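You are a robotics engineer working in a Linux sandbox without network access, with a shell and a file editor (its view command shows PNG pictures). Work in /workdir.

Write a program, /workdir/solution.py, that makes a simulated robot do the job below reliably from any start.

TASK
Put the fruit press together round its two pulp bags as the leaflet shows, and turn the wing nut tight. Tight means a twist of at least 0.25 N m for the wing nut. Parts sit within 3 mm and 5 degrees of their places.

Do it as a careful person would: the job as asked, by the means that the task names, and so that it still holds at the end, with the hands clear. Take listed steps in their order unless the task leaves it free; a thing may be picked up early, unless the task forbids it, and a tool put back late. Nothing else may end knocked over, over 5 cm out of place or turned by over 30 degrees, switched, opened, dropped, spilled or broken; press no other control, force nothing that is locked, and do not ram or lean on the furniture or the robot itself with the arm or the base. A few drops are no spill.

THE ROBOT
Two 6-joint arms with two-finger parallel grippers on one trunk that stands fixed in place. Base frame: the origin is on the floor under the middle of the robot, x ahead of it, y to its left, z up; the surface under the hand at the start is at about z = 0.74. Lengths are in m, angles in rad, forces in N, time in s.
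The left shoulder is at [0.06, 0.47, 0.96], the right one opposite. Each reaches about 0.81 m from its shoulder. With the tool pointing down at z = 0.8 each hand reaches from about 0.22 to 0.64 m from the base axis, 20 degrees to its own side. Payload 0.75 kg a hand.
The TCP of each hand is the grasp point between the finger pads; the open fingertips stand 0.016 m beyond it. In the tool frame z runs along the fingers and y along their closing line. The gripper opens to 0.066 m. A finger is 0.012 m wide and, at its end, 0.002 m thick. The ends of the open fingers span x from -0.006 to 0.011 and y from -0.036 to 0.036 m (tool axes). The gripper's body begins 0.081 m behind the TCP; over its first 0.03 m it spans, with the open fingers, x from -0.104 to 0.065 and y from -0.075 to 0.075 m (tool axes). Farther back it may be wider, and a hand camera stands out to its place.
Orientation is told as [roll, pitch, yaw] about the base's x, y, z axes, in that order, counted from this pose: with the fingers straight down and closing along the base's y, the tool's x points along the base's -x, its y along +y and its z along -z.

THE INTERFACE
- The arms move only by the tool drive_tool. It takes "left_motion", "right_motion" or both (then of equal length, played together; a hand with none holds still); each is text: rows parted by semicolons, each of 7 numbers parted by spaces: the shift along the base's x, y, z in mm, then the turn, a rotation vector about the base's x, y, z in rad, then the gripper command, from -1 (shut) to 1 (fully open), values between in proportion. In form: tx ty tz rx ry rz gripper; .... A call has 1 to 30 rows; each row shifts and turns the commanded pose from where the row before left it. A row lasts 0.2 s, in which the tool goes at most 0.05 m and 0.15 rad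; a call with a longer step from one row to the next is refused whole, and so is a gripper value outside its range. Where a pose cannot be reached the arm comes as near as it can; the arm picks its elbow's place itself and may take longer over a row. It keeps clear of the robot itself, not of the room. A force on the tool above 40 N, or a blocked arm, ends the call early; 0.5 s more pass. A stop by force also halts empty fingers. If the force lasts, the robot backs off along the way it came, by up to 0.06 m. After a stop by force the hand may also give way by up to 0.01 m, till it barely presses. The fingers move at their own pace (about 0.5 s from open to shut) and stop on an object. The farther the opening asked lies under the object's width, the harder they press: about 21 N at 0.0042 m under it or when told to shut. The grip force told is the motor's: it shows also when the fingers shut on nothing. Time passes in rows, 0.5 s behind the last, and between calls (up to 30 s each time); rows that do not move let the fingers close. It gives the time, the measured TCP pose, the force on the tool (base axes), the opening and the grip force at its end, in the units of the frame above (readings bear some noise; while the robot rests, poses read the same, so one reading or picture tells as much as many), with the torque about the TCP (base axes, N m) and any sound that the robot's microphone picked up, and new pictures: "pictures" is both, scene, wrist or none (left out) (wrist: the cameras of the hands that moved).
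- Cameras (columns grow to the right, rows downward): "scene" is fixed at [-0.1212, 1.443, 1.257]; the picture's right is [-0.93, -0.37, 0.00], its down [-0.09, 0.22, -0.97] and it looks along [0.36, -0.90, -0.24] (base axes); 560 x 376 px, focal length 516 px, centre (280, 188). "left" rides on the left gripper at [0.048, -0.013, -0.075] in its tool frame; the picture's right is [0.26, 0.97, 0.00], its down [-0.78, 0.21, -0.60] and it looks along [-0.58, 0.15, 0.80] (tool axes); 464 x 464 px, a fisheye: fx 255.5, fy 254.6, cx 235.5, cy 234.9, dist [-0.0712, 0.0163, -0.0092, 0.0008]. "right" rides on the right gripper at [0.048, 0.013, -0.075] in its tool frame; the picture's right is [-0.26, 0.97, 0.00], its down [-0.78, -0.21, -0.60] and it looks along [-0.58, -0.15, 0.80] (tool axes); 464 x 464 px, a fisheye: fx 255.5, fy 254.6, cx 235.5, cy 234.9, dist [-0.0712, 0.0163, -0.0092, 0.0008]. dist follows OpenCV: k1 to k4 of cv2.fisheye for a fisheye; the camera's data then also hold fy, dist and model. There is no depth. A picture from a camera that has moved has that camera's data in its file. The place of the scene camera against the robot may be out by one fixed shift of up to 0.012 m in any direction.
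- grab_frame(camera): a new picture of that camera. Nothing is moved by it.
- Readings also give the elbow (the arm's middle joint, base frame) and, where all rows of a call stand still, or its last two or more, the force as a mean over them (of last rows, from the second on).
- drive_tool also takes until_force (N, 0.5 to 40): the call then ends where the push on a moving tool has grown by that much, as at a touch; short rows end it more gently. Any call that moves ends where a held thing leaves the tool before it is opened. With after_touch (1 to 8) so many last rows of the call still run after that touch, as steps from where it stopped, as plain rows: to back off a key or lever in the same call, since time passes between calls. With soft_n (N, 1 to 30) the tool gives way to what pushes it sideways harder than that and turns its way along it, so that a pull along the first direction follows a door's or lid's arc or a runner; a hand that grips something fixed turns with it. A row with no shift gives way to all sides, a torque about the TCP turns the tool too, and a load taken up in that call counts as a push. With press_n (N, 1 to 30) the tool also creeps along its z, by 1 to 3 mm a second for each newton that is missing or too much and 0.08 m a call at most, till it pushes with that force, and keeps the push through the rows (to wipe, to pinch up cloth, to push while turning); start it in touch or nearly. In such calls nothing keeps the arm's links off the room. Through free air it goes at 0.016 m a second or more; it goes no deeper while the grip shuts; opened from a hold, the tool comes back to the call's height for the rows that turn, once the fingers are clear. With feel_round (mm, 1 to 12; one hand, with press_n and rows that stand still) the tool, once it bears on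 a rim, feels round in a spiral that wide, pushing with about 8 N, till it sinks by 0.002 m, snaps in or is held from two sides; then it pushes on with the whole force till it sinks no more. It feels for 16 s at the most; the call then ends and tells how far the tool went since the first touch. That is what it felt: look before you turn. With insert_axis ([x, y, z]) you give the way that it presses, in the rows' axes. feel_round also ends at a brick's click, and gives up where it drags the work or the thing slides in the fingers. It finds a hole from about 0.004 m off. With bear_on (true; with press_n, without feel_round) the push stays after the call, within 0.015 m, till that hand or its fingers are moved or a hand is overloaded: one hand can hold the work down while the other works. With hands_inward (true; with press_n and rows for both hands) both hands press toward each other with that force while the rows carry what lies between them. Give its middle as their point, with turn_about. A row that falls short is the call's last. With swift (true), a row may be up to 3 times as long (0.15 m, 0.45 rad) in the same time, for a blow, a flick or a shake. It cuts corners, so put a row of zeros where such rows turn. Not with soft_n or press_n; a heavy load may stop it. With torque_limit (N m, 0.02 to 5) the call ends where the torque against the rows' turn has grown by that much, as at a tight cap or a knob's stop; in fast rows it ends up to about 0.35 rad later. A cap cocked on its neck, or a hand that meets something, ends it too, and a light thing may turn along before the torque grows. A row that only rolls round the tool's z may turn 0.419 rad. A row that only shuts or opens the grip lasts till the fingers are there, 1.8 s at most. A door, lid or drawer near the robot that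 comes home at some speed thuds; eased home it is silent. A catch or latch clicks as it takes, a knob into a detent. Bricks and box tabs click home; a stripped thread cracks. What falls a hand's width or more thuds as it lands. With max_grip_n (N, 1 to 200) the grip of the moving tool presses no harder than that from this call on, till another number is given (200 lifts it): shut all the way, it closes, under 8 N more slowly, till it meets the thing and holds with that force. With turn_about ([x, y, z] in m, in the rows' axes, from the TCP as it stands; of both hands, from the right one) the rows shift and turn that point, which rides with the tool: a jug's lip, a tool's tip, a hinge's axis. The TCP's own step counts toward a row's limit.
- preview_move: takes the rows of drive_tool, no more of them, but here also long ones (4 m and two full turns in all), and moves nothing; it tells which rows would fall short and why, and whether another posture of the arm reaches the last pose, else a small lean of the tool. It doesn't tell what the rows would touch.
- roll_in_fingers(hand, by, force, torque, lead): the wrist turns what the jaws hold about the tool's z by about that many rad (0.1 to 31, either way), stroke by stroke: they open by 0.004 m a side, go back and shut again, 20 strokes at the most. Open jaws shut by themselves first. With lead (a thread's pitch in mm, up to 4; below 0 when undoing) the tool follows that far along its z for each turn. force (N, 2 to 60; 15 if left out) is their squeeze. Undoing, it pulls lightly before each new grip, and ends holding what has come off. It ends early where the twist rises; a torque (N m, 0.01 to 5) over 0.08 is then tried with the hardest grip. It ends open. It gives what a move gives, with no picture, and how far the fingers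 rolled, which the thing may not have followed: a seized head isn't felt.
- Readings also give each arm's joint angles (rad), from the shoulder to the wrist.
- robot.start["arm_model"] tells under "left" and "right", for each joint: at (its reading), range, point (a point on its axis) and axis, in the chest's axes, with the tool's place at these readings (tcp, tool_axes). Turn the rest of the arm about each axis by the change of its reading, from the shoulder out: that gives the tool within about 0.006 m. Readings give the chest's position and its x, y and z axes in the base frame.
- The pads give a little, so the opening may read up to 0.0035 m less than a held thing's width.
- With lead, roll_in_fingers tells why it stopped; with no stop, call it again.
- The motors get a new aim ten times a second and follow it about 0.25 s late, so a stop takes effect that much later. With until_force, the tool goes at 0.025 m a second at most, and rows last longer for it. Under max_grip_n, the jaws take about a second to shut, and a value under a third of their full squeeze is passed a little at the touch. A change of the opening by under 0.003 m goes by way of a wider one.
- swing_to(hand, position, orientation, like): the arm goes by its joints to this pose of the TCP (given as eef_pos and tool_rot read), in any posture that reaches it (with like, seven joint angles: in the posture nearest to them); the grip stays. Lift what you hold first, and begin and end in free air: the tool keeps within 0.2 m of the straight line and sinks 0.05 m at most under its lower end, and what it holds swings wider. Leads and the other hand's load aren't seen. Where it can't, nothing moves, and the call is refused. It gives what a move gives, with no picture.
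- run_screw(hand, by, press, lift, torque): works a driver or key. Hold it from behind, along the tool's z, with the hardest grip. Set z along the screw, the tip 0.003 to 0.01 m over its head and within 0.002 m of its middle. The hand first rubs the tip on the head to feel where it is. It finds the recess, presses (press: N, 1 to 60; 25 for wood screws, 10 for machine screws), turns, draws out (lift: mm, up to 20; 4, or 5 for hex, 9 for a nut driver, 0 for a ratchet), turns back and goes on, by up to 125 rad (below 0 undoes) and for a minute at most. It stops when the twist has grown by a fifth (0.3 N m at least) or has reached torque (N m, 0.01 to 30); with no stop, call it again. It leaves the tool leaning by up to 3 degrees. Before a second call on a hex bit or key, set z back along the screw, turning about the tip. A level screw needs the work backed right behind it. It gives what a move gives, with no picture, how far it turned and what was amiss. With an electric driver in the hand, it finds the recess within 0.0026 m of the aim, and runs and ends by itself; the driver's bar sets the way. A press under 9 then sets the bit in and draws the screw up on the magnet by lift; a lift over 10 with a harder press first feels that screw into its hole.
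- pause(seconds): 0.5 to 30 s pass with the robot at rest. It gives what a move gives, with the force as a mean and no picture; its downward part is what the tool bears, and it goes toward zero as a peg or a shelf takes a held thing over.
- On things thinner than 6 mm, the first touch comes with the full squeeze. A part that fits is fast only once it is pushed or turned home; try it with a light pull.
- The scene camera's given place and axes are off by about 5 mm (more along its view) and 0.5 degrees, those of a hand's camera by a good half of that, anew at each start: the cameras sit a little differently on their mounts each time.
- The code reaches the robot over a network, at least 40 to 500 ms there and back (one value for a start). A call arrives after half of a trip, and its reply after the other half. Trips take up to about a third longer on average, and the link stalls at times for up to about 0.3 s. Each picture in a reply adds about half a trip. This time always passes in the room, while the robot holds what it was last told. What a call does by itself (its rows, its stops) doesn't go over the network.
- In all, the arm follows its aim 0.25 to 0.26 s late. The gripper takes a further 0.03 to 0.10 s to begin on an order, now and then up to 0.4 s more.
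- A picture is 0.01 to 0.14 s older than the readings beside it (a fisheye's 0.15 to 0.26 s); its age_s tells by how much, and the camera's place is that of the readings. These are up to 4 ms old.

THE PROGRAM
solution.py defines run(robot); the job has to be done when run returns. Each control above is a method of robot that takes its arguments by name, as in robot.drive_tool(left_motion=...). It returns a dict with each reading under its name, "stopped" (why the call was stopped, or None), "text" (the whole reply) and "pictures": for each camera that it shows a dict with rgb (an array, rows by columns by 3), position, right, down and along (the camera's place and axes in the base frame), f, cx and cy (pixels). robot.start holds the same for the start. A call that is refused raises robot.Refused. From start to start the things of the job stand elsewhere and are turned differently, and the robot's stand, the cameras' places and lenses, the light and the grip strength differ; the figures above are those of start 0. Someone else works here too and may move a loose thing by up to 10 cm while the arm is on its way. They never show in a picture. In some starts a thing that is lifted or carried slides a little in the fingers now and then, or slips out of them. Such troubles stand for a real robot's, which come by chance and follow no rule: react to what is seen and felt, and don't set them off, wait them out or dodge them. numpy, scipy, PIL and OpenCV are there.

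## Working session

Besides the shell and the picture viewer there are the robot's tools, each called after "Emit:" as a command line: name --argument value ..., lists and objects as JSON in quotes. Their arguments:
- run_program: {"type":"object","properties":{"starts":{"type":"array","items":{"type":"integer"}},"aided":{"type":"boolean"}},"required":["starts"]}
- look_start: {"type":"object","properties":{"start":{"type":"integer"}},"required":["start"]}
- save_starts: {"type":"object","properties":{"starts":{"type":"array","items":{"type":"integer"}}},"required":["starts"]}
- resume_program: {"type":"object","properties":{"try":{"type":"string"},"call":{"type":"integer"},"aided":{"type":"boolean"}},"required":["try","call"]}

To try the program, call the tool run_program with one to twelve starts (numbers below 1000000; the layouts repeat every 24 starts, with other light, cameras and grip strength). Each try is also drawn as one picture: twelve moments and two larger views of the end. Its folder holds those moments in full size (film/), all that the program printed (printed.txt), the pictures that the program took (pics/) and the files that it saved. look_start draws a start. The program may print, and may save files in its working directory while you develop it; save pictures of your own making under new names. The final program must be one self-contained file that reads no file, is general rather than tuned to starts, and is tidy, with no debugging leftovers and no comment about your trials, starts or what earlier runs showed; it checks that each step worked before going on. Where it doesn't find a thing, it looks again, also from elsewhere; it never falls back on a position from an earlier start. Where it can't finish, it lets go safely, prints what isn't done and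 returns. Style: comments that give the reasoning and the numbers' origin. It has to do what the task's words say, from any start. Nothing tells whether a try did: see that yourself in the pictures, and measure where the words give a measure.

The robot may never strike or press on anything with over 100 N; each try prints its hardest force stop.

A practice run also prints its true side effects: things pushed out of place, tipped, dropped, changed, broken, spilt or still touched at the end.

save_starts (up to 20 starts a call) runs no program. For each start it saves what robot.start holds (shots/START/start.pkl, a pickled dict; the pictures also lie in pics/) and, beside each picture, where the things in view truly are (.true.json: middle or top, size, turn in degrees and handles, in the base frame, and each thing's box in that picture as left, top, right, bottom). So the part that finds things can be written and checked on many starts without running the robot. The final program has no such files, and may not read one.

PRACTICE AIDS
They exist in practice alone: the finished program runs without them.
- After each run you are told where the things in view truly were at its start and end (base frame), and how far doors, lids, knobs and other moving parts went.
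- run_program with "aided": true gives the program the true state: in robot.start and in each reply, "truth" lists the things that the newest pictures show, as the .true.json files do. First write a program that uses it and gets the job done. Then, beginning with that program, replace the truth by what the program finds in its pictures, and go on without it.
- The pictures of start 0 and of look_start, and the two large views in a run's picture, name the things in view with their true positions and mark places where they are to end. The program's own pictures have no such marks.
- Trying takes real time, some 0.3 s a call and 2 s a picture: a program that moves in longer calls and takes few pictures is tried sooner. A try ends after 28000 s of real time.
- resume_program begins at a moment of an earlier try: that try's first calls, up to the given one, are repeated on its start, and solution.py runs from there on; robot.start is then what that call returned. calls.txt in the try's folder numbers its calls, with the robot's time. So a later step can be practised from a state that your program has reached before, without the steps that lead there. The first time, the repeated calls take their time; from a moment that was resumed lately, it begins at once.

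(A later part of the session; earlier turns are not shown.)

```bash
cd /workdir && cat src/70* src/80* dev/x3.py dev/rec.py
```

```text
# ---------------------------------------------------------------- picking and placing
LIFT = 0.045  # takes the fingers clear of a part, or a part out of the rack


class Place(NamedTuple):
    """Where a part is to go."""
    T: np.ndarray  # in the pan's axes if it is in the press, else in the room's
    in_press: bool = False
    catches: tuple = ()  # the heights over the place at which the part may catch on a rim
    drop: float = 0.0  # from how high it may be let slide home where the fingers have no room

    @property
    def lift(self):
        """How far above the place the part, or the fingers that have let it go, are free."""
        return max((LIFT, *(catch + 0.015 for catch in self.catches)))


class Hands:
    def __init__(self, room, eyes):
        self.room, self.eyes = room, eyes

    def pose_of(self, place):
        return self.eyes.pan.T @ place.T if place.in_press else place.T

    def place_costs(self, arm, thing, place, grips=None):
        """As Room.holds, for each height of letting go; and these heights."""
        drops = np.linspace(0, place.drop, 1 + math.ceil(place.drop / 0.004))
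        return np.array([self.room.holds(arm, thing, shifted(self.pose_of(place), drop * UP), place.lift - drop,
                                         grips, release=True) + 50 * drop for drop in drops]), drops

    def place_table(self, thing, place):
        """The cost of putting the thing there, for each arm (rows) and grip (columns)."""
        return np.array([self.place_costs(arm, thing, place)[0].min((0, 1)) for arm in self.room.arms])

    def pick_table(self, thing, place=None):
        """The same for taking it from where it is, or from the place."""
        T, lift = (self.pose_of(place), place.lift) if place else (thing.T, LIFT)
        return np.array([self.room.holds(arm, thing, T, lift).min(0) for arm in self.room.arms])

    def pick(self, arm, thing, index):
        """Takes the thing with its grip of that index."""
        shape, room = thing.shape, self.room
        grip, lift = shape.grips[index], thing.seat.lift if thing.seat else LIFT
        costs = room.holds(arm, thing, thing.T, lift, [grip])[:, 0]
        q = arm.ik(thing.T @ shape.alike @ grip.T)
        attitude = shape.alike[np.argmin(costs + 0.1 * np.nan_to_num(norm(q[:, 3:] - [0, 1.3, 0], axis=1)))]
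        thing.T = thing.T @ attitude
        room.go(arm, arm.ik(shifted(thing.T @ grip.T, lift * UP)))
        if arm.grip < FULL_OPENING:
            arm.set_grip(FULL_OPENING)
        # One view cannot tell the distance well, so the part's height is taken as known.
        views, doubt = unexplained(room, [self.eyes.look(arm)], [thing]), spread(0.003, 0.003, 0.0004, 0.01, 0.01, 0.05)
        fit = refined(room, shape, thing.T, doubt, views, [thing], 7)
        note("pick", shape.name, arm.side, index, fit.quality, fit.score, fit.count, gap(fit.T, thing.T) * 1e3)  #dev
        shot("pick", views[0], [(shape, fit.T)])  #dev
        if fit.quality < LIKELY:
            raise Trouble("the %s is not where it was" % shape.name)
        thing.T, tool = fit.T, fit.T @ grip.T
        arm.set_grip(grip.opening)
        arm.approach(shifted(tool, 0.024 * UP), PAD)
        for height in (0.008, 0):
            arm.slide((arm.miss(tool, PAD)[2] + height) * UP, 0.3)
            note("down", arm.miss(shifted(tool, height * UP), PAD) * 1e3)  #dev
            if arm.miss(tool, PAD)[2] + height < -0.0045:
                raise Trouble("the fingers struck the " + shape.name)
        arm.set_grip(0)
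        note("shut", arm.opening, grip.width, arm.miss(tool, PAD) * 1e3)  #dev
        if not -0.006 < arm.opening - grip.width < 0.004:
            raise Trouble("the fingers missed the " + shape.name)
        held = inv(arm.tool) @ thing.T
        held[1, 3] = inv(grip.T)[1, 3]  # the fingers have centred it
        arm.load, thing.seat = (thing, held), None
        arm.slide(lift * UP, rest=2)
        self.eyes.in_hand(self.eyes.look(arm), play=2)

    def hover(self, arm, place):
        """Holds the load just above its place, as the hand's camera sees both. Returns the load's
        goal, its attitude there, and from how high it has to be let go."""
        thing, shape, eyes = arm.load[0], arm.load[0].shape, self.eyes
        top = max((*place.catches, 0.004))
        for _ in range(3):
            held = arm.load[1]
            costs, drops = self.place_costs(arm, thing, place, [Grip(inv(held), arm.opening + 0.002, 0, 0)])
            if not np.isfinite(costs.min()):
                raise NoWay("no room to put the %s down" % shape.name)
            costs += 0.02 * np.nan_to_num(norm(arm.ik(self.pose_of(place) @ shape.alike @ inv(held)) - arm.q, axis=1))[:, None]
            drop, attitude, _ = np.unravel_index(costs.argmin(), costs.shape)
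            goal = self.pose_of(place) @ shape.alike[attitude]
            note("put", shape.name, arm.side, place.in_press, costs.min(), drops[drop])  #dev
            self.room.go(arm, arm.ik(shifted(goal, (top + 0.016) * UP) @ inv(held)))
            view = eyes.look(arm)
            eyes.in_hand(view)
            if place.in_press:
                pan = eyes.sight_pan(view)
                if pan is None:
                    raise PanMoved("the pan is not where it was")
                goal = pan @ place.T @ shape.alike[attitude]
            if norm(gap(arm.load[1], held)[3:]) < 0.06:
                break
        return goal, shape.alike[attitude], drops[drop]

    def lower(self, arm, place, goal, drop):
        """Lowers the load in short steps, so that it is not forced if it catches on a rim; then the
        hand feels for the way in. Tells whether the load came down to the drop."""
        tool = goal @ inv(arm.load[1])
        point = apply(inv(tool), self.pose_of(place)[:3, 3])
        top, bottom = max((*place.catches, 0.004)), drop or -0.0015
        stops = [catch - depth for catch in place.catches for depth in (0.006, 0.013)]
        stops = sorted([bottom] + [stop for stop in (*stops, *np.arange(bottom + 0.008, top - 0.02, 0.025))
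                                   if stop > bottom + 0.003], reverse=True)

        def height():
            return -arm.miss(tool, point)[2]

        arm.approach(shifted(tool, (top + 0.005) * UP), point, 0.001)
        for stop in stops:
            if height() > stop + 0.003:
                arm.slide((stop - height()) * UP, 0.25)
                note("down", stop, arm.miss(shifted(tool, stop * UP), point) * 1e3, arm.reply[arm.side + "_force"])  #dev
            caught = height()
            if caught > max(stop, 0) + 0.0035:
                if not place.catches:
                    return caught < 0.012  # on the edge of a board
                arm.slide((caught - stop + 0.003) * UP, 0.25)
                arm.feel()
                note("felt", arm.miss(tool, point) * 1e3)  #dev
                if height() > max(caught - 0.003, drop + 0.0035):
                    return False
        return height() < drop + 0.0035

    def let_go(self, arm, lift):
        """Opens as far as there is room, and draws the fingers off upward."""
        thing, _ = arm.load
        arm.relax()
        openings = np.minimum(arm.opening + 0.002 + np.array([LET_GO, 0.008, 0.012]), FULL_OPENING)
        room = self.room.clearance(arm, np.array([arm.q] * 3), openings, [thing])
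        arm.load = None
        arm.set_grip(openings[np.argmax(np.minimum(room, 0.002) + 0.1 * openings)])
        arm.slide(lift * UP)

    def put(self, arm, place):
        """Lowers the load onto its place and lets go."""
        thing, _ = arm.load
        for _ in range(4):
            goal, attitude, drop = self.hover(arm, place)
            if self.lower(arm, place, goal, drop):
                break
            arm.relax()
            arm.slide((goal[2, 3] + place.lift - (arm.tool @ arm.load[1])[2, 3]) * UP)
        else:
            raise Trouble("the %s does not go into its place" % thing.shape.name)
        thing.T = goal
        self.let_go(arm, max(LIFT, place.lift - drop))
        if place.in_press:
            thing.seat, thing.in_pan = place, place.T @ attitude
            self.eyes.calibration.pan_may_have_moved(0.001, 0.005)
            self.eyes.check_seat(arm, thing)

    def carry(self, thing, place):
        costs = self.pick_table(thing) + self.place_table(thing, place)
        if not np.isfinite(costs.min()):
            raise NoWay("no hand can take the %s there" % thing.shape.name)
        arm, index = np.unravel_index(costs.argmin(), costs.shape)
        self.pick(self.room.arms[arm], thing, index)
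        self.put(self.room.arms[arm], place)

    def free_spots(self, thing, count):
        """Random places on level ground where the thing stands well clear of the others."""
        room, shape = self.room, thing.shape
        points = np.c_[RANDOM.uniform((0.2, -0.55), (0.6, 0.55), (4000, 2)), np.zeros(4000)]
        points[:, 2] = room.lookup(room.height, points)
        radius = norm((shape.skin - shape.middle)[:, :2], axis=1).max()
        rim = points[:, None] + (radius + 0.015) * heading(np.arange(12) * np.pi / 6)
        level = (room.lookup(room.table, rim) & (room.lookup(room.height, rim) == points[:, 2:])
                 & (room.lookup(room.lowest, rim) == points[:, 2:])).all(1)
        points = points[level & (room.distance(points + 0.01 * UP, [thing], ground=False) > radius + 0.025)][:count]
        R = rz(RANDOM.uniform(0, 2 * np.pi, len(points)))
        return [Place(T) for T in pose(points - R @ (shape.middle * [1, 1, 0]), R)]

    def best_stop(self, thing, stops, onward):
        """The best of the stops on the thing's way to a place whose costs are onward, and its cost."""
        first, best = self.pick_table(thing), (None, np.inf)
        for stop in stops:
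            there = self.pick_table(thing, stop)
            cost = (first + there).min() + (there + onward).min()
            if cost < best[1]:
                best = stop, cost
        return best

    def bring(self, thing, place, stops=None, onward=None):
        """Takes the thing to the place, by way of a stop where it changes hands or grips if need be."""
        onward = self.place_table(thing, place)
        direct = (self.pick_table(thing) + onward).min()
        if direct > 1.5:
            stop, cost = self.best_stop(thing, self.free_spots(thing, 120) if stops is None else stops, onward)
            note("relay", thing.shape.name, direct, cost)  #dev
            if cost + 1 < direct:
                self.carry(thing, stop)
        self.carry(thing, place)
# ---------------------------------------------------------------- the job
def seat(height, catches, drop=0.0, turn=0.0, radius=0.0):
    """A place in the press; all heights are over the table."""
    return Place(pose(radius * heading(turn) + height * UP, rz(turn)), True, tuple(c - height for c in catches), drop)


SCREEN_TOP = 0.048
BAG_TOP, STAVE_TOP = SCREEN_TOP + 0.08, FLOOR + 0.11
HUB_TOP = BAG_TOP + 0.05
SEATS = {SCREEN: [seat(SCREEN_TOP - 0.003, [SPINDLE_TOP, SOCKET_TOP], 0.032)],
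         BAG: [seat(SCREEN_TOP, [SCREEN_TOP + 0.019], 0.024, turn) for turn in (0, np.pi)],
         STAVE: [seat(FLOOR, [SOCKET_TOP], 0, k * np.pi / 4, SOCKET_RADIUS) for k in range(8)],
         HOOP: [seat(STAVE_TOP - 0.018, [STAVE_TOP])],
         PLATE: [seat(BAG_TOP, [SPINDLE_TOP, STAVE_TOP + 0.003])],
         WASHER: [seat(HUB_TOP, [SPINDLE_TOP], 0.004)],
         NUT: [seat(SPINDLE_TOP, [SPINDLE_TOP])]}


class Job:
    def __init__(self, robot):
        self.room = Room([Arm(robot, "left"), Arm(robot, "right")])
        self.eyes = Eyes(robot, self.room)
        self.hands = Hands(self.room, self.eyes)
        self.pan_is_near = False
        for arm in self.room.arms:
            find_mount(arm, robot.start["pictures"][arm.side])

    def loose(self, shape):
        return [thing for thing in self.room.things if thing.shape is shape and not thing.seat]

    def free_seats(self, shape):
        return [seat for seat in SEATS[shape] if all(thing.seat is not seat for thing in self.room.things)]

    def pan_target(self):
        """Where the pan had best stand, and the things in its way there. For the nut one hand must
        reach it straight from above; the nearer it is to the staves' hand, the fewer change hands."""
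        room, pan = self.room, self.eyes.pan
        shifts = np.c_[grid(np.arange(-0.26, 0.011, 0.005), np.arange(-0.1, 0.101, 0.005)), np.zeros(55 * 41)]
        way = pan.T[:3, 3] + shifts[:, None] * np.linspace(0.25, 1, 7)[:, None]
        # The pan swings round by some degrees as it is pulled, so its feet need room.
        margin = CELL * ndimage.distance_transform_edt(room.table & (room.height == TABLE))
        feet = room.lookup(margin, way[:, :, None] + FEET @ pan.T[:3, :3].T).min(2)
        left, right = (norm((way[:, -1] - arm.shoulder)[:, :2], axis=1) for arm in room.arms)
        cost = (20 * np.maximum(0, np.minimum(left, right) - 0.51) + 2 * np.maximum(0, left - 0.5)
                + 0.5 * np.maximum(0, right - 0.55) + 0.3 * norm(shifts, axis=1)
                + 40 * np.maximum(0, 0.035 - feet[:, -1]) + 40 * np.maximum(0, 0.025 - feet.min(1)))
        spout = way + 0.12 * pan.T[:3, 0]
        blocked = {}
        for thing in room.things:
            if thing is not pan and not thing.seat:
                skin = apply(thing.T, thing.shape.skin)[::3, :2]
                body, tip = (norm(at[..., None, :2] - skin, axis=-1).min((1, 2)) for at in (way, spout))
                blocked[thing] = (body < PAN_RADIUS + 0.025) | (tip < 0.04)
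                cost = cost + blocked[thing] * (1.0 if thing.shape is STAVE else 0.06)
        cost[norm(shifts, axis=1).argmin()] = cost[norm(shifts, axis=1).argmin()] - 0.1
        best = cost.argmin()
        note("target", shifts[best], cost[best], left[best], right[best], feet[best].min())  #dev
        return shifts[best], [thing for thing in blocked if blocked[thing][best]]

    def clear_away(self, thing, shift):
        """Sets a thing down out of the pan's way, where it can be taken on to its seat."""
        room, hands, pan = self.room, self.hands, self.eyes.pan
        ghosts = [Thing(PAN, shifted(pan.T, share * shift)) for share in (0.5, 1)]
        room.things += ghosts
        stops = hands.free_spots(thing, 120)
        room.things = room.things[:-2]
        place = SEATS[thing.shape][0]
        pan.T, T = ghosts[1].T, pan.T
        onward = np.minimum(hands.place_table(thing, place), 3)
        pan.T = T
        stop, _ = hands.best_stop(thing, stops, onward)
        if stop is None:
            raise NoWay("no place to put the %s aside" % thing.shape.name)
        hands.carry(thing, stop)

    def drag_pan(self, shift):
        """Pulls the pan by its rim, which is gripped as nearly ahead of its middle as can be,
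        with the fingertips just above the spout."""
        room, pan = self.room, self.eyes.pan
        ahead, choices = math.atan2(shift[1], shift[0]), []
        aside, lean, flip = grid(np.radians(np.arange(-60, 61, 5)), np.radians([-15, 0, 10, 20]), [-1, 1]).T
        R = leaning(ahead + aside + np.pi, lean, flip * np.pi / 2)
        tools = pose(pan.T[:3, 3] + 0.103 * heading(ahead + aside) + 0.0575 * UP - R @ PAD, R)
        for arm in room.arms:
            q = arm.ik(np.stack([shifted(tools, step) for step in (0 * UP, LIFT * UP, shift + 0.04 * unit(shift),
                                                                   shift + LIFT * UP)]))
            slack = arm.slack(q).min(0)
            for i in np.flatnonzero(slack > 0.05):
                if room.clearance(arm, q[[0, 1, 3], i], 0.024, [pan]).min() > 0.005:
                    choices.append((2 * abs(aside[i]) + abs(lean[i]) + 3 * max(0, 0.25 - slack[i]), arm, tools[i]))
        if not choices:
            raise NoWay("no hand can reach the pan's rim")
        cost, arm, tool = min(choices, key=lambda choice: choice[0])
        note("drag", arm.side, cost)  #dev
        room.go(arm, arm.ik(shifted(tool, LIFT * UP)))
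        held, seen = inv(pan.T) @ tool, self.eyes.sight_pan(self.eyes.look(arm))
        if seen is None:
            raise PanMoved("the pan is not where it was")
        tool = seen @ held
        arm.set_grip(0.024)
        arm.approach(shifted(tool, 0.02 * UP), PAD, 0.002)
        arm.slide(arm.miss(tool, PAD)[2] * UP, 0.3)
        arm.set_grip(0)
        note("rim", arm.opening, arm.miss(tool, PAD) * 1e3)  #dev
        # The arm stretches by about 35 mm before the pan slides; further pulls make that up.
        for pull in range(3):
            short = arm.miss(shifted(tool, shift), PAD)[:3] * [1, 1, 0]
            note("pull", arm.opening, arm.miss(shifted(tool, shift), PAD) * 1e3, arm.reply[arm.side + "_force"])  #dev
            if short @ unit(shift) < 0.005 or pull and arm.miss(arm.fk(arm.plan), PAD)[:3] @ unit(shift) > 0.055:
                break
            arm.slide(short * (1 if pull == 0 else min(1, 0.035 / norm(short))), 0.2)
        note("pulled", arm.opening, arm.miss(shifted(tool, shift), PAD) * 1e3, arm.reply[arm.side + "_force"])  #dev
        arm.relax()
        pan.T = shifted(pan.T, (arm.tool - tool)[:3, 3] * [1, 1, 0])
        arm.set_grip(0.024)
        arm.slide(0.05 * UP)
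        self.eyes.refind_pan()

    def pull_pan_near(self):
        for _ in range(8):
            shift, things = self.pan_target()
            if norm(shift) < 0.012:
                return
            if things:
                self.clear_away(things[0], shift)
            else:
                self.drag_pan(shift)

    def fit_next(self, shape):
        """Puts in one part of this kind. Parts are matched with seats so that the grips suit both,
        and the seat that would be hardest to fill last comes first."""
        room, hands = self.room, self.hands
        things, seats = self.loose(shape), self.free_seats(shape)
        picks = np.array([hands.pick_table(thing) for thing in things])
        costs = np.array([(picks + hands.place_table(things[0], seat)).min((1, 2)) for seat in seats])
        costs = np.minimum(costs, 5 + np.minimum(picks.min((1, 2)), 5))
        partners = linear_sum_assignment(costs)[1]
        late = []
        for seat, partner in zip(seats, partners):
            others = [Thing(shape, hands.pose_of(other)) for other in seats if other is not seat]
            room.things += others
            late.append((picks[partner] + hands.place_table(things[0], seat)).min())
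            room.things = room.things[:len(room.things) - len(others)]
        first = np.lexsort((costs[np.arange(len(seats)), partners], np.minimum(late, 9)))[-1]
        note("next", shape.name, costs[np.arange(len(seats)), partners], np.array(late), first)  #dev
        stops = [seat for seat in seats if seat is not seats[first]] if shape is STAVE else None
        hands.bring(things[partners[first]], seats[first], stops)

    def run(self):
        if self.eyes.pan is None:
            for arm in self.room.arms:
                self.room.park(arm)
            self.eyes.start_over()
        checkpoint(self, "found")  #dev
        if not self.pan_is_near:
            self.pull_pan_near()
            self.pan_is_near = True
        for shape in SEATS:
            while self.free_seats(shape) and shape is not NUT:
                checkpoint(self, shape.name)  #dev
                self.fit_next(shape)
        checkpoint(self, "nut")  #dev
def run(robot):
    job=dev_job(robot)
    try: job.run()
    except Exception as e:
        note(traceback.format_exc()); print('FAILED',Rec.me.n,repr(e))
import pickle, time, traceback, os, sys, glob
class Rec:
    me=None
    def __init__(s,robot):
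        s.r=robot; s.start=robot.start; s.Refused=robot.Refused; s.f=open('log.pkl','wb'); s.n=0; s.t=0; pickle.dump(('start',{},robot.start),s.f); Rec.me=s; s.o=open('notes.txt','w')
    def __getattr__(s,name):
        def call(**kw):
            r=getattr(s.r,name)(**kw); s.n+=1; s.t=r.get('t',s.t); pickle.dump((name,kw,r),s.f); s.f.flush(); return r
        return call
def fmt(x):
    if isinstance(x,(float,np.floating)): return '%.3g'%x if abs(x)<1 else '%.1f'%x
    if isinstance(x,np.ndarray): return '['+' '.join('%.1f'%v if np.abs(x).max()>1 else '%.3f'%v for v in x.ravel())+']'
    if isinstance(x,(list,tuple)): return '('+' '.join(map(fmt,x))+')'
    return str(x)
def note(*a):
    s=Rec.me
    if s: print(s.n,' '.join(map(fmt,a)),file=s.o,flush=True)
    else: print(*map(fmt,a))
def shot(tag,view,items):
    s=Rec.me
    if isinstance(s,Rec):
        with open('shots.pkl','ab') as f: pickle.dump((s.n,tag,view.arm.side,view.camera,view.arm.mount,view.opening,[(sh.name,T) for sh,T in items]),f)
def named():
    N={k:v for k,v in globals().items() if isinstance(v,Shape)}
    for sh,L in SEATS.items():
        for i,p in enumerate(L): N['seat %s %d'%(sh.name,i)]=p
    for c in(Arm,Room,Thing,Eyes,Hands,Job,Calibration,Solids,Place,View): N[c.__name__]=c
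    N['robot']=Rec.me; return N
def checkpoint(job,what=''):
    ids={id(v):k for k,v in named().items() if v is not None}
    def flat(o):
        if id(o) in ids: return ('@',ids[id(o)])
        if type(o).__name__ in('Arm','Room','Thing','Eyes','Hands','Job','Calibration','Solids'):
            if id(o) not in seen: seen[id(o)]=None; seen[id(o)]=(type(o).__name__,{k:flat(v) for k,v in o.__dict__.items() if k not in('views',)})
            return ('#',id(o))
        if type(o) in(list,tuple): return (type(o).__name__,[flat(v) for v in o])
        if type(o) is dict: return ('dict',[(flat(k),flat(v)) for k,v in o.items() if k!='pictures'])
        return ('=',o)
    seen={}; top=flat(job); pickle.dump((top,seen),open('state_%d.pkl'%Rec.me.n,'wb')); note('checkpoint',what,'t',Rec.me.t)
def restore(path):
    top,seen=pickle.load(open(path,'rb')); N=named(); objs={i:object.__new__(N[c]) for i,(c,d) in seen.items()}
    def un(x):
        k,v=x
        return N[v] if k=='@' else objs[v] if k=='#' else v if k=='=' else {un(a):un(b) for a,b in v} if k=='dict' else {'list':list,'tuple':tuple}[k](map(un,v))
    for i,(c,d) in seen.items(): objs[i].__dict__.update({k:un(v) for k,v in d.items()})
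    return un(top)
def dev_job(robot):
    """a fresh job, or the saved one whose readings match a resumed start"""
    robot=Rec(robot)
    if robot.start.get('t',0)<1: return Job(robot)
    for f in sorted(glob.glob('/workdir/runs/*_%s/state_*.pkl'%os.getcwd().split('_')[-1]),key=os.path.getmtime)[::-1]:
        seen=pickle.load(open(f,'rb'))[1]
        rs=[dict((k[1],v[1]) for k,v in d['reply'][1]) for c,d in seen.values() if c=='Arm']; r=max(rs,key=lambda r:r['t'])
        same=all(np.abs(np.array([v[1] for v in r[k]])-robot.start[k]).max()<.002 for k in('left_eef_pos','right_eef_pos'))
        if -1<robot.start['t']-r['t']<40 and same:
            robot.n=int(f.split('_')[-1][:-4]); note('resumed',f); return restore(f)
    raise RuntimeError('no state for t=%s in %s'%(robot.start['t'],os.getcwd()))
```

```bash
cd /workdir && cat dev/lib.py dev/shots.py dev/dry.py dev/fake.py dev/build.py dev/ed.py
```

```text
import glob,pickle,sys,time,json,os
for _f in sorted(glob.glob('/workdir/src/*.py')): exec(compile(open(_f).read(),_f,'exec'))
exec(compile(open('/workdir/dev/rec.py').read(),'rec.py','exec'))
np.set_printoptions(suppress=True,linewidth=190,precision=4)
def readlog(d):
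    f=open(f'/workdir/runs/{d}/log.pkl','rb'); L=[]
    while True:
        try: L.append(pickle.load(f))
        except Exception: return L
class Dummy:
    def __init__(s,start): s.start=start
def sheet(ims,out='/workdir/v/a.png',W=1800):
    rows=[[]]
    for i in ims:
        if sum(j.shape[1] for j in rows[-1])+i.shape[1]>W and rows[-1]: rows.append([])
        rows[-1].append(i)
    R=[np.hstack([cv2.copyMakeBorder(np.ascontiguousarray(i),0,max(j.shape[0] for j in r)-i.shape[0],0,2,0) for i in r]) for r in rows]
    w=max(r.shape[1] for r in R); cv2.imwrite(out,np.vstack([cv2.copyMakeBorder(r,0,2,0,w-r.shape[1],0) for r in R])[:,:,::-1])
def overlay(view,items,S=2,gam=0.7,crop=True,cam=None):
    """items: (shape,T) in world"""
    im=cv2.resize((255*(view.image/255.)**gam).astype(np.uint8),None,fx=S,fy=S,interpolation=cv2.INTER_CUBIC); U=[np.zeros((0,2))]
    for sh,T in items:
        s=Sight(view,view.camera if cam is None else cam,Solids()); u=(s.pixels(apply(T,s.visible(sh,T)[:,0]))+.5)*S-.5; U.append(u)
        for p in u: cv2.circle(im,(int(p[0]*16),int(p[1]*16)),14,(0,255,255),-1,cv2.LINE_AA,4)
    U=np.vstack(U)
    if crop and len(U):
        U=np.clip(U,0,464*S); lo=np.maximum(U.min(0)-25,0).astype(int); hi=(U.max(0)+25).astype(int); im=im[lo[1]:hi[1],lo[0]:hi[0]]
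    return np.ascontiguousarray(im[::-1,::-1])
def tune(fn,par,groups,widths=(3,2,2,1.5,1.5,1,1,.8,.8),pd=.003,verbose=True):
    """groups: [[sights,T,doubt]]; fits shape parameters (dict) and poses together"""
    keys=list(par); p0=np.array([par[k] for k in keys],float); p=p0.copy(); n=len(keys); T0=[g[1] for g in groups]
    for width in widths:
        shapes=[fn(**dict(zip(keys,p+1e-5*e))) for e in np.vstack([np.zeros(n),np.eye(n)])]; data=[]
        for sights,T,doubt in groups:
            F=[]
            for s in sights:
                eye=apply(inv(T),s.eye); O=[sh.outline(eye) for sh in shapes]; e=O[0]; W=apply(T,e[:,0])
                ok=s.view.shows(s.pixels(W))&~shapes[0].solids.hide(eye,e[:,0])&~s.screens.hide(s.eye,W,skin=-.0005)
                if ok.sum()<5: continue
                J,wh,st=s.measure(e[ok],T,max(3,int(2.5*width)),shapes[0].plain and shapes[0].material)
                Jp=np.stack([(((o[ok,0]-e[ok,0])/1e-5@T[:3,:3].T)*J[:,:3]).sum(1) for o in O[1:]],1)
                F.append((J,Jp,wh,st))
            data.append([np.concatenate(x) for x in zip(*F)] if F else None)
        dp=np.zeros(n); X=np.zeros((len(groups),6))
        for it in range(5):
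            H=np.eye(n)/pd**2; g=-(p+dp-p0)/pd**2; keep=[]
            for i,(d,(sg,T,doubt)) in enumerate(zip(data,groups)):
                if d is None: keep.append(None); continue
                J,Jp,wh,st=d; off=wh-(J@X[i]+Jp@dp)[:,None]; pull=st**2*np.exp(-.5*(off/width)**2); tot=pull.sum(1); w=tot/(tot+.003)/width**2; r=(pull*off).sum(1)/(tot+1e-12)
                P=np.linalg.inv(doubt); A=J.T@(J*w[:,None])+P; B=J.T@(Jp*w[:,None]); a=J.T@(w*r)-P@(gap(T,T0[i])+X[i]); Ai=np.linalg.inv(A)
                H+=Jp.T@(Jp*w[:,None])-B.T@Ai@B; g+=Jp.T@(w*r)-B.T@Ai@a; keep.append((Ai,B,a))
            st_=np.linalg.solve(H,g); dp+=st_
            for i,k in enumerate(keep):
                if k: X[i]+=k[0]@(k[2]-k[1]@st_)
        p+=dp
        for i,g_ in enumerate(groups): g_[1]=nudged(g_[1],X[i])
    if verbose: print(' '.join('%s=%.4f(%.1f)'%(k,v,s*1e3) for k,v,s in zip(keys,p,np.sqrt(np.diag(np.linalg.inv(H))))))
    return dict(zip(keys,p))
def load(d):
    """arms, views (with .call, .truth) of a logged run"""
    L=readlog(d); st=L[0][2]; arms=[Arm(Dummy(st),h) for h in('left','right')]; V=[]
    for a in arms: find_mount(a,st['pictures'][a.side])
    for i,(n,kw,r) in enumerate(L[1:],1):
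        if n=='grab_frame':
            if kw['camera']=='scene': continue
            a=arms[kw['camera']=='right']; v=View(a,r['pictures'][a.side]); v.call=i; v.truth=r.get('truth'); V.append(v)
        elif 'left_eef_pos' in r:
            for a in arms: a.take(r)
    return arms,V
SH={s.name:s for s in (SCREEN,BAG,STAVE,HOOP,PLATE,WASHER,NUT)}; SH['press pan']=PAN
def true_pose(t):
    """(shape, level pose) from a truth entry; the tilt's direction is not told"""
    s=SH[t['name']]; yaw=(t['yaw']+{PAN:-90,BAG:90,STAVE:90,HOOP:-90}.get(s,0))*DEG
    c={PAN:(.0155,0,.1),BAG:(.0275,0,.04),STAVE:(0,0,.055),HOOP:(0,0,.0205),SCREEN:(0,0,.011),PLATE:(0,0,.025),WASHER:(0,0,.003),NUT:(0,0,.018)}[s]
    return s,pose(np.array(t['centre'])-rz(yaw)@c,rz(yaw))
def truth_of(k):
    T={}
    for f in ('scene','left','right'):
        for t in json.load(open(f'/workdir/shots/{k%24}/pics/000_{f}.true.json'))['things']:
            if t['name'] in SH: T[(t['name'],*t['centre'])]=t
    return list(T.values())
def labelled(k,LAB={}):
    if not LAB: LAB.update(pickle.load(open('/workdir/dev/lab.pkl','rb')))
    arms,V=load(f'012_start{k}')
    for a,(o,m) in zip(arms,LAB[k]['cal']): a.offset,a.mount=o,m
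    S=dict(SH,pan=PAN)
    return arms,V,[Thing(S[n],T) for n,T,e,t in LAB[k]['things']]
PAL=np.array([(0,0,0),(60,60,60),(255,255,255),(240,220,170),(120,80,40),(255,150,0),(0,160,0),(255,0,0),(255,100,255),(255,255,0),(120,200,255)],np.uint8)
def culprit(room,arm,q):
    b,r=arm_balls(arm,q,max(arm.opening,arm.grip)); n=len(b); w=()
    if arm.load: b=np.vstack([b,apply(arm.fk(q)@arm.load[1],arm.load[0].shape.skin)]); r=np.r_[r,np.zeros(len(b)-n)]; w=[arm.load[0]]
    d=room.distance(b,w)-r; i=d.argmin(); o=min((t for t in room.things if t not in w),key=lambda t:t.shape.bulk.distance(apply(inv(t.T),b[i:i+1]))[0])
    return '%.1fmm %s%d at %s near %s'%(d[i]*1e3,'load' if i>=n else 'ball',i,b[i].round(3),o.shape.name)
class Replay:
    """plays a run's logged replies back, from call n on"""
    def __init__(s,d,n):
        s.L=readlog(d); s.first=int(open(f'/workdir/runs/{d}/notes.txt').read().split()[0]) if s.L[0][2].get('t',0)>1 else 0
        s.start=s.L[0][2]; s.n=n; s.t=0; s.o=sys.stdout; s.Refused=KeyError; Rec.me=s
    def __getattr__(s,name):
        def call(**kw):
            s.n+=1
            if s.n-s.first>=len(s.L): raise EOFError
            nm,k,r=s.L[s.n-s.first]
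            if nm!=name: raise EOFError((s.n,nm,name))
            return r
        return call
def replay(d,n):
    Replay(d,n); return restore(f'/workdir/runs/{d}/state_{n}.pkl')
def resumed(d):
    w=open(f'/workdir/runs/{d}/notes.txt').read().split(); Replay(d,int(w[0])); return restore(w[2])
def shots(d,sel=lambda n,tag,name:True):
    """(call, tag, view, camera, items) for the fits that a run noted"""
    L=readlog(d); w=open(f'/workdir/runs/{d}/notes.txt').read().split(); first=int(w[0]) if w[1]=='resumed' else 0
    f=open(f'/workdir/runs/{d}/shots.pkl','rb'); S=dict(SH,pan=PAN); out=[]
    class A: pass
    while True:
        try: n,tag,side,cam,mount,op,items=pickle.load(f)
        except EOFError: return out
        if sel(n,tag,items[0][0]):
            a=A(); a.read=None; a.opening=op; a.mount=mount; a.side=side; k=n-first
            while side not in (L[k][2].get('pictures') or {}): k-=1
            v=View(a,L[k][2]['pictures'][side]); out.append((n,tag,v,cam,[(S[s],T) for s,T in items]))
"""shots.py run scale (call numbers | tag | name)..."""
exec(open('/workdir/dev/lib.py').read())
d,S,*keys=sys.argv[1:]; ims=[]
nums=[k for k in keys if k.isdigit()]; words=[k for k in keys if not k.isdigit()]
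for n,tag,v,cam,items in shots(d,lambda n,tag,name:(not nums or str(n) in nums) and all(w in tag+name for w in words))[:24]:
    im=overlay(v,items,float(S),cam=cam); cv2.putText(im,'%d %s'%(n,tag),(2,12),0,.45,(255,255,0)); ims.append(im)
sheet(ims)
"""plans the whole job from the true places, with perfect hands: dry.py layouts..."""
exec(open('/workdir/dev/lib.py').read()); exec(open('/workdir/dev/fake.py').read())
VERB='-v' in sys.argv
if not VERB:
    def note(*a): pass
def checkpoint(*a): pass
def world(k):
    robot=Fake(k); job=Job(robot); room=job.room; TT=[t for t in truth_of(k)]; things=[]
    for t in TT:
        sh,T=true_pose(t)
        if t['tilt']>45: T[2,3]=.745
        things.append(Thing(sh,T,1))
    pan=[t for t in things if t.shape is PAN][0]; room.things=things; room.unknown_top=0; job.eyes.pan=pan; job.eyes.calibration=Calibration(room.arms,pan.T)
    S=np.array([t.middle for t in things if t.shape is STAVE]); o=np.r_[S[:,0].min()-.525,S[:,1].min()-.152] if len(S)==8 else pan.T[:2,3]-(.5,-.03)
    C=(room.cells()-o).reshape(*MAP_SIZE,2); x,y=C[...,0],C[...,1]
    room.table=(x>.25)&(y<.55); room.board=((x>.29)&(x<.62)&(y>.11)&(y<.40))|((x>.29)&(x<.61)&(y<-.18)&(y>-.46))
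    room.height=np.where(ndimage.binary_dilation(room.board),BOARD,TABLE); room.lowest=np.where(ndimage.binary_erosion(room.board,iterations=2),BOARD,TABLE); room.height[(x>.63)&(y<.13)&(y>-.3)]=.96
    room.table&=True
    E=job.eyes
    class V: pass
    def look(arm):
        if arm.load: arm.load[0].T=arm.tool@arm.load[1]
        v=V(); v.arm=arm; return v
    E.look=look; E.in_hand=lambda *a:True; E.sight_pan=lambda v:pan.T; E.refind_pan=lambda *a:None
    for a in room.arms: a.friction=lambda q:(np.zeros(6),np.zeros(6))
    return job,o,len(S)
class F: quality=1;score=1;colour=1;count=0
def fitted(room,shape,T,*a): f=F(); f.T=T; return f
def unexplained(room,v,*a): return v
_pick=Hands.pick
def pick(s,arm,thing,index):
    arm.robot.st[arm.side+'_opening']=thing.shape.grips[index].width; LOG.append('%s%s%d'%(thing.shape.name[-4:].strip(),arm.side[0].upper(),index)); _pick(s,arm,thing,index)
Hands.pick=pick
_route=Room.route
def route(s,arm,goal):
    try: return _route(s,arm,goal)
    except NoWay: print('   stuck',[f.name for f in traceback.extract_stack()[-4:-2]],bool(arm.load),'|',culprit(s,arm,arm.plan),'|',culprit(s,arm,goal),'slack %.2f %.2f'%(arm.slack(arm.plan),arm.slack(goal))); raise
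Room.route=route
for k in [int(a) for a in sys.argv[1:] if a[0]!='-']:
    LOG=[]; t=time.time(); job,o,n=world(k); p0=job.eyes.pan.T[:2,3].copy()
    try: job.run(); e='ok'
    except Exception as x:
        e=repr(x)
        if VERB or not isinstance(x,Trouble): traceback.print_exc()
    p=job.eyes.pan.T[:3,3]; print(k,o.round(2),n,'pan',p[:2].round(2),[round(float(norm((p-a.shoulder)[:2])),2) for a in job.room.arms],e,'%.0fs sim%.0f'%(time.time()-t,job.room.arms[0].robot.t),' '.join(LOG),flush=True)
"""a kinematic stand-in robot, for catching coding errors"""
class Fake:
    class Refused(Exception): pass
    def __init__(s,k):
        s.start=pickle.load(open(f'/workdir/shots/{k}/start.pkl','rb')); s.st=dict(s.start); s.t=0
        s.T={h:pose(s.start[h+'_eef_pos'],Rotation.from_euler('xyz',s.start[h+'_tool_rot']).as_matrix()@DOWN) for h in('left','right')}
    def rep(s):
        r=dict(s.st,stopped=None,text='',pictures={})
        for h,T in s.T.items(): r[h+'_eef_pos']=T[:3,3]; r[h+'_tool_rot']=Rotation.from_matrix(T[:3,:3]@DOWN).as_euler('xyz')
        return r
    def swing_to(s,hand,position,orientation,like): s.T[hand]=pose(position,Rotation.from_euler('xyz',orientation).as_matrix()@DOWN); return s.rep()
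    def grab_frame(s,camera): return dict(pictures={camera:s.start['pictures'][camera]})
    def drive_tool(s,**kw):
        for h in s.T:
            for row in filter(None,kw.get(h+'_motion','').split(';')):
                x=np.array(row.split(),float); s.T[h]=nudged(s.T[h],x[:6]/[1e3,1e3,1e3,1,1,1]); s.t+=.2
        s.t+=.6; return s.rep()
"""build.py [extra.py ...]: concatenates src/*.py (and dev extras) into solution.py"""
import sys,glob
s=''.join(open(f).read() for f in sorted(glob.glob('/workdir/src/*.py')))
for f in sys.argv[1:]: s+='\n'+open(f).read()
open('/workdir/solution.py','w').write(s.rstrip()+'\n'); compile(s,'solution.py','exec'); print(s.count('\n'),'lines')
"""ed(file, old, new, ...) : exact replacements"""
def ed(f,*a):
    import glob
    f=glob.glob('/workdir/src/'+f+'*')[0] if '/' not in f else f; s=open(f).read()
    for o,n in zip(a[::2],a[1::2]):
        if isinstance(o,tuple):
            i=s.index(o[0]); j=s.index(o[1],i+(o[0]!=o[1])) if o[1] else len(s); s=s[:i]+n+s[j:]
        else:
            assert s.count(o)==1,(s.count(o),o); s=s.replace(o,n)
    open(f,'w').write(s)
```

```bash
cd /workdir && ls start0/pics v | head -50; cat runs/016_start2/notes.txt | cut -c1-220 | tail -50
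```

```text
start0/pics:
000_left.json
000_left.png
000_right.json
000_right.png
000_scene.json
000_scene.png

v:
a.png
b.png
o1.txt
o2.txt
scenes0.png
scenes1.png
79 stock ((p bag 0.541) (p bag 0.501) (stave 0.506) (stave 0.407) (stave 0.483) (stave 0.348) (stave 0.259) (stave 0.226) (stave 0.251)) ()
89 stock ((stave 0.564) (p bag 0.496) (p bag 0.515) (stave 0.52) (stave 0.58) (stave 0.411) (stave 0.379) (stave 0.332) (stave 0.267) (stave 0.301)) ()
89 checkpoint found t 189.9
89 target [-0.180 0.010 0.000] 0.114 0.5 0.55 0.04
93 pick pulp bag left 36 0.597 0.797 110 [0.9 0.7 1.1 -12.0 -8.4 10.1]
95 miss [0.8 1.7 -1.9 -0.3 -0.7 3.7]
96 miss [-0.067 0.165 0.394 -0.134 0.272 0.816]
97 down [-0.7 -0.7 -1.0 -6.9 1.1 4.1]
98 down [-0.9 -0.6 0.4 -6.8 1.0 4.2]
99 shut 0.0391 0.039 [-1.0 -0.5 0.4 -4.6 2.7 4.3]
101 held 0.467 0.467 0.782 82 [0.3 -1.4 -1.4 -3.8 -8.7 5.9]
101 put pulp bag left False 0.0245 0
105 held 0.388 0.475 0.701 74 [-17.0 0.6 6.3 -15.1 -200.6 2.2]
105 put pulp bag left False 0.00578 0
107 held 0.479 0.479 0.708 74 [-0.1 -0.0 0.9 -1.7 9.7 -0.6]
108 miss [0.9 -1.3 0.6 -6.3 -4.6 -0.1]
109 miss [-0.3 -1.1 0.5 -4.8 0.5 -1.1]
110 miss [0.8 0.9 0.7 2.6 -3.7 -5.1]
111 miss [-0.5 0.9 0.8 2.2 1.2 -5.1]
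113 down -0.0015 [0.4 0.1 -2.1 -2.1 5.6 5.1] (0.5 -0.4 0.2)
116 target [-0.180 0.010 0.000] 0.0541 0.5 0.55 0.04
116 drag left 0.873
120 pan 0.841 328 [-0.6 0.5 1.4 -0.3 -2.4 0.9]
122 miss [-0.6 0.6 0.7 -1.4 -2.2 -3.3]
124 rim 0.0053 [-0.7 0.0 0.4 -4.0 5.1 4.2]
124 pull 0.0053 [-180.7 10.0 0.4 -4.0 5.1 4.2] (-1.6 3.9 4.1)
125 pull 0.0046 [-46.4 -9.3 -2.0 17.4 31.9 -87.4] (20.6 -5.7 -6.3)
126 Traceback (most recent call last):
  File "solution.py", line 1939, in run
    try: job.run()
         ~~~~~~~^^
  File "solution.py", line 1871, in run
    self.pull_pan_near()
    ~~~~~~~~~~~~~~~~~~^^
  File "solution.py", line 1842, in pull_pan_near
    self.drag_pan(shift)
    ~~~~~~~~~~~~~^^^^^^^
  File "solution.py", line 1826, in drag_pan
    arm.slide(short * (1 if pull == 0 else min(1, 0.035 / norm(short))), 0.2)
    ~~~~~~~~~^^^^^^^^^^^^^^^^^^^^^^^^^^^^^^^^^^^^^^^^^^^^^^^^^^^^^^^^^^^^^^^^
  File "solution.py", line 280, in slide
    self.move(path[np.cumprod(self.slack(path) > -0.05) > 0], pace, rest)
    ~~~~~~~~~^^^^^^^^^^^^^^^^^^^^^^^^^^^^^^^^^^^^^^^^^^^^^^^^^^^^^^^^^^^^
  File "solution.py", line 274, in move
    self.drive(aims, pace, rest, **options)
    ~~~~~~~~~~^^^^^^^^^^^^^^^^^^^^^^^^^^^^^
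  File "solution.py", line 264, in drive
    raise Trouble("the %s arm stopped (%s)" % (self.side, self.reply["stopped"] or "out of reach"))
<run_path>.Trouble: the left arm stopped (out of reach)
```

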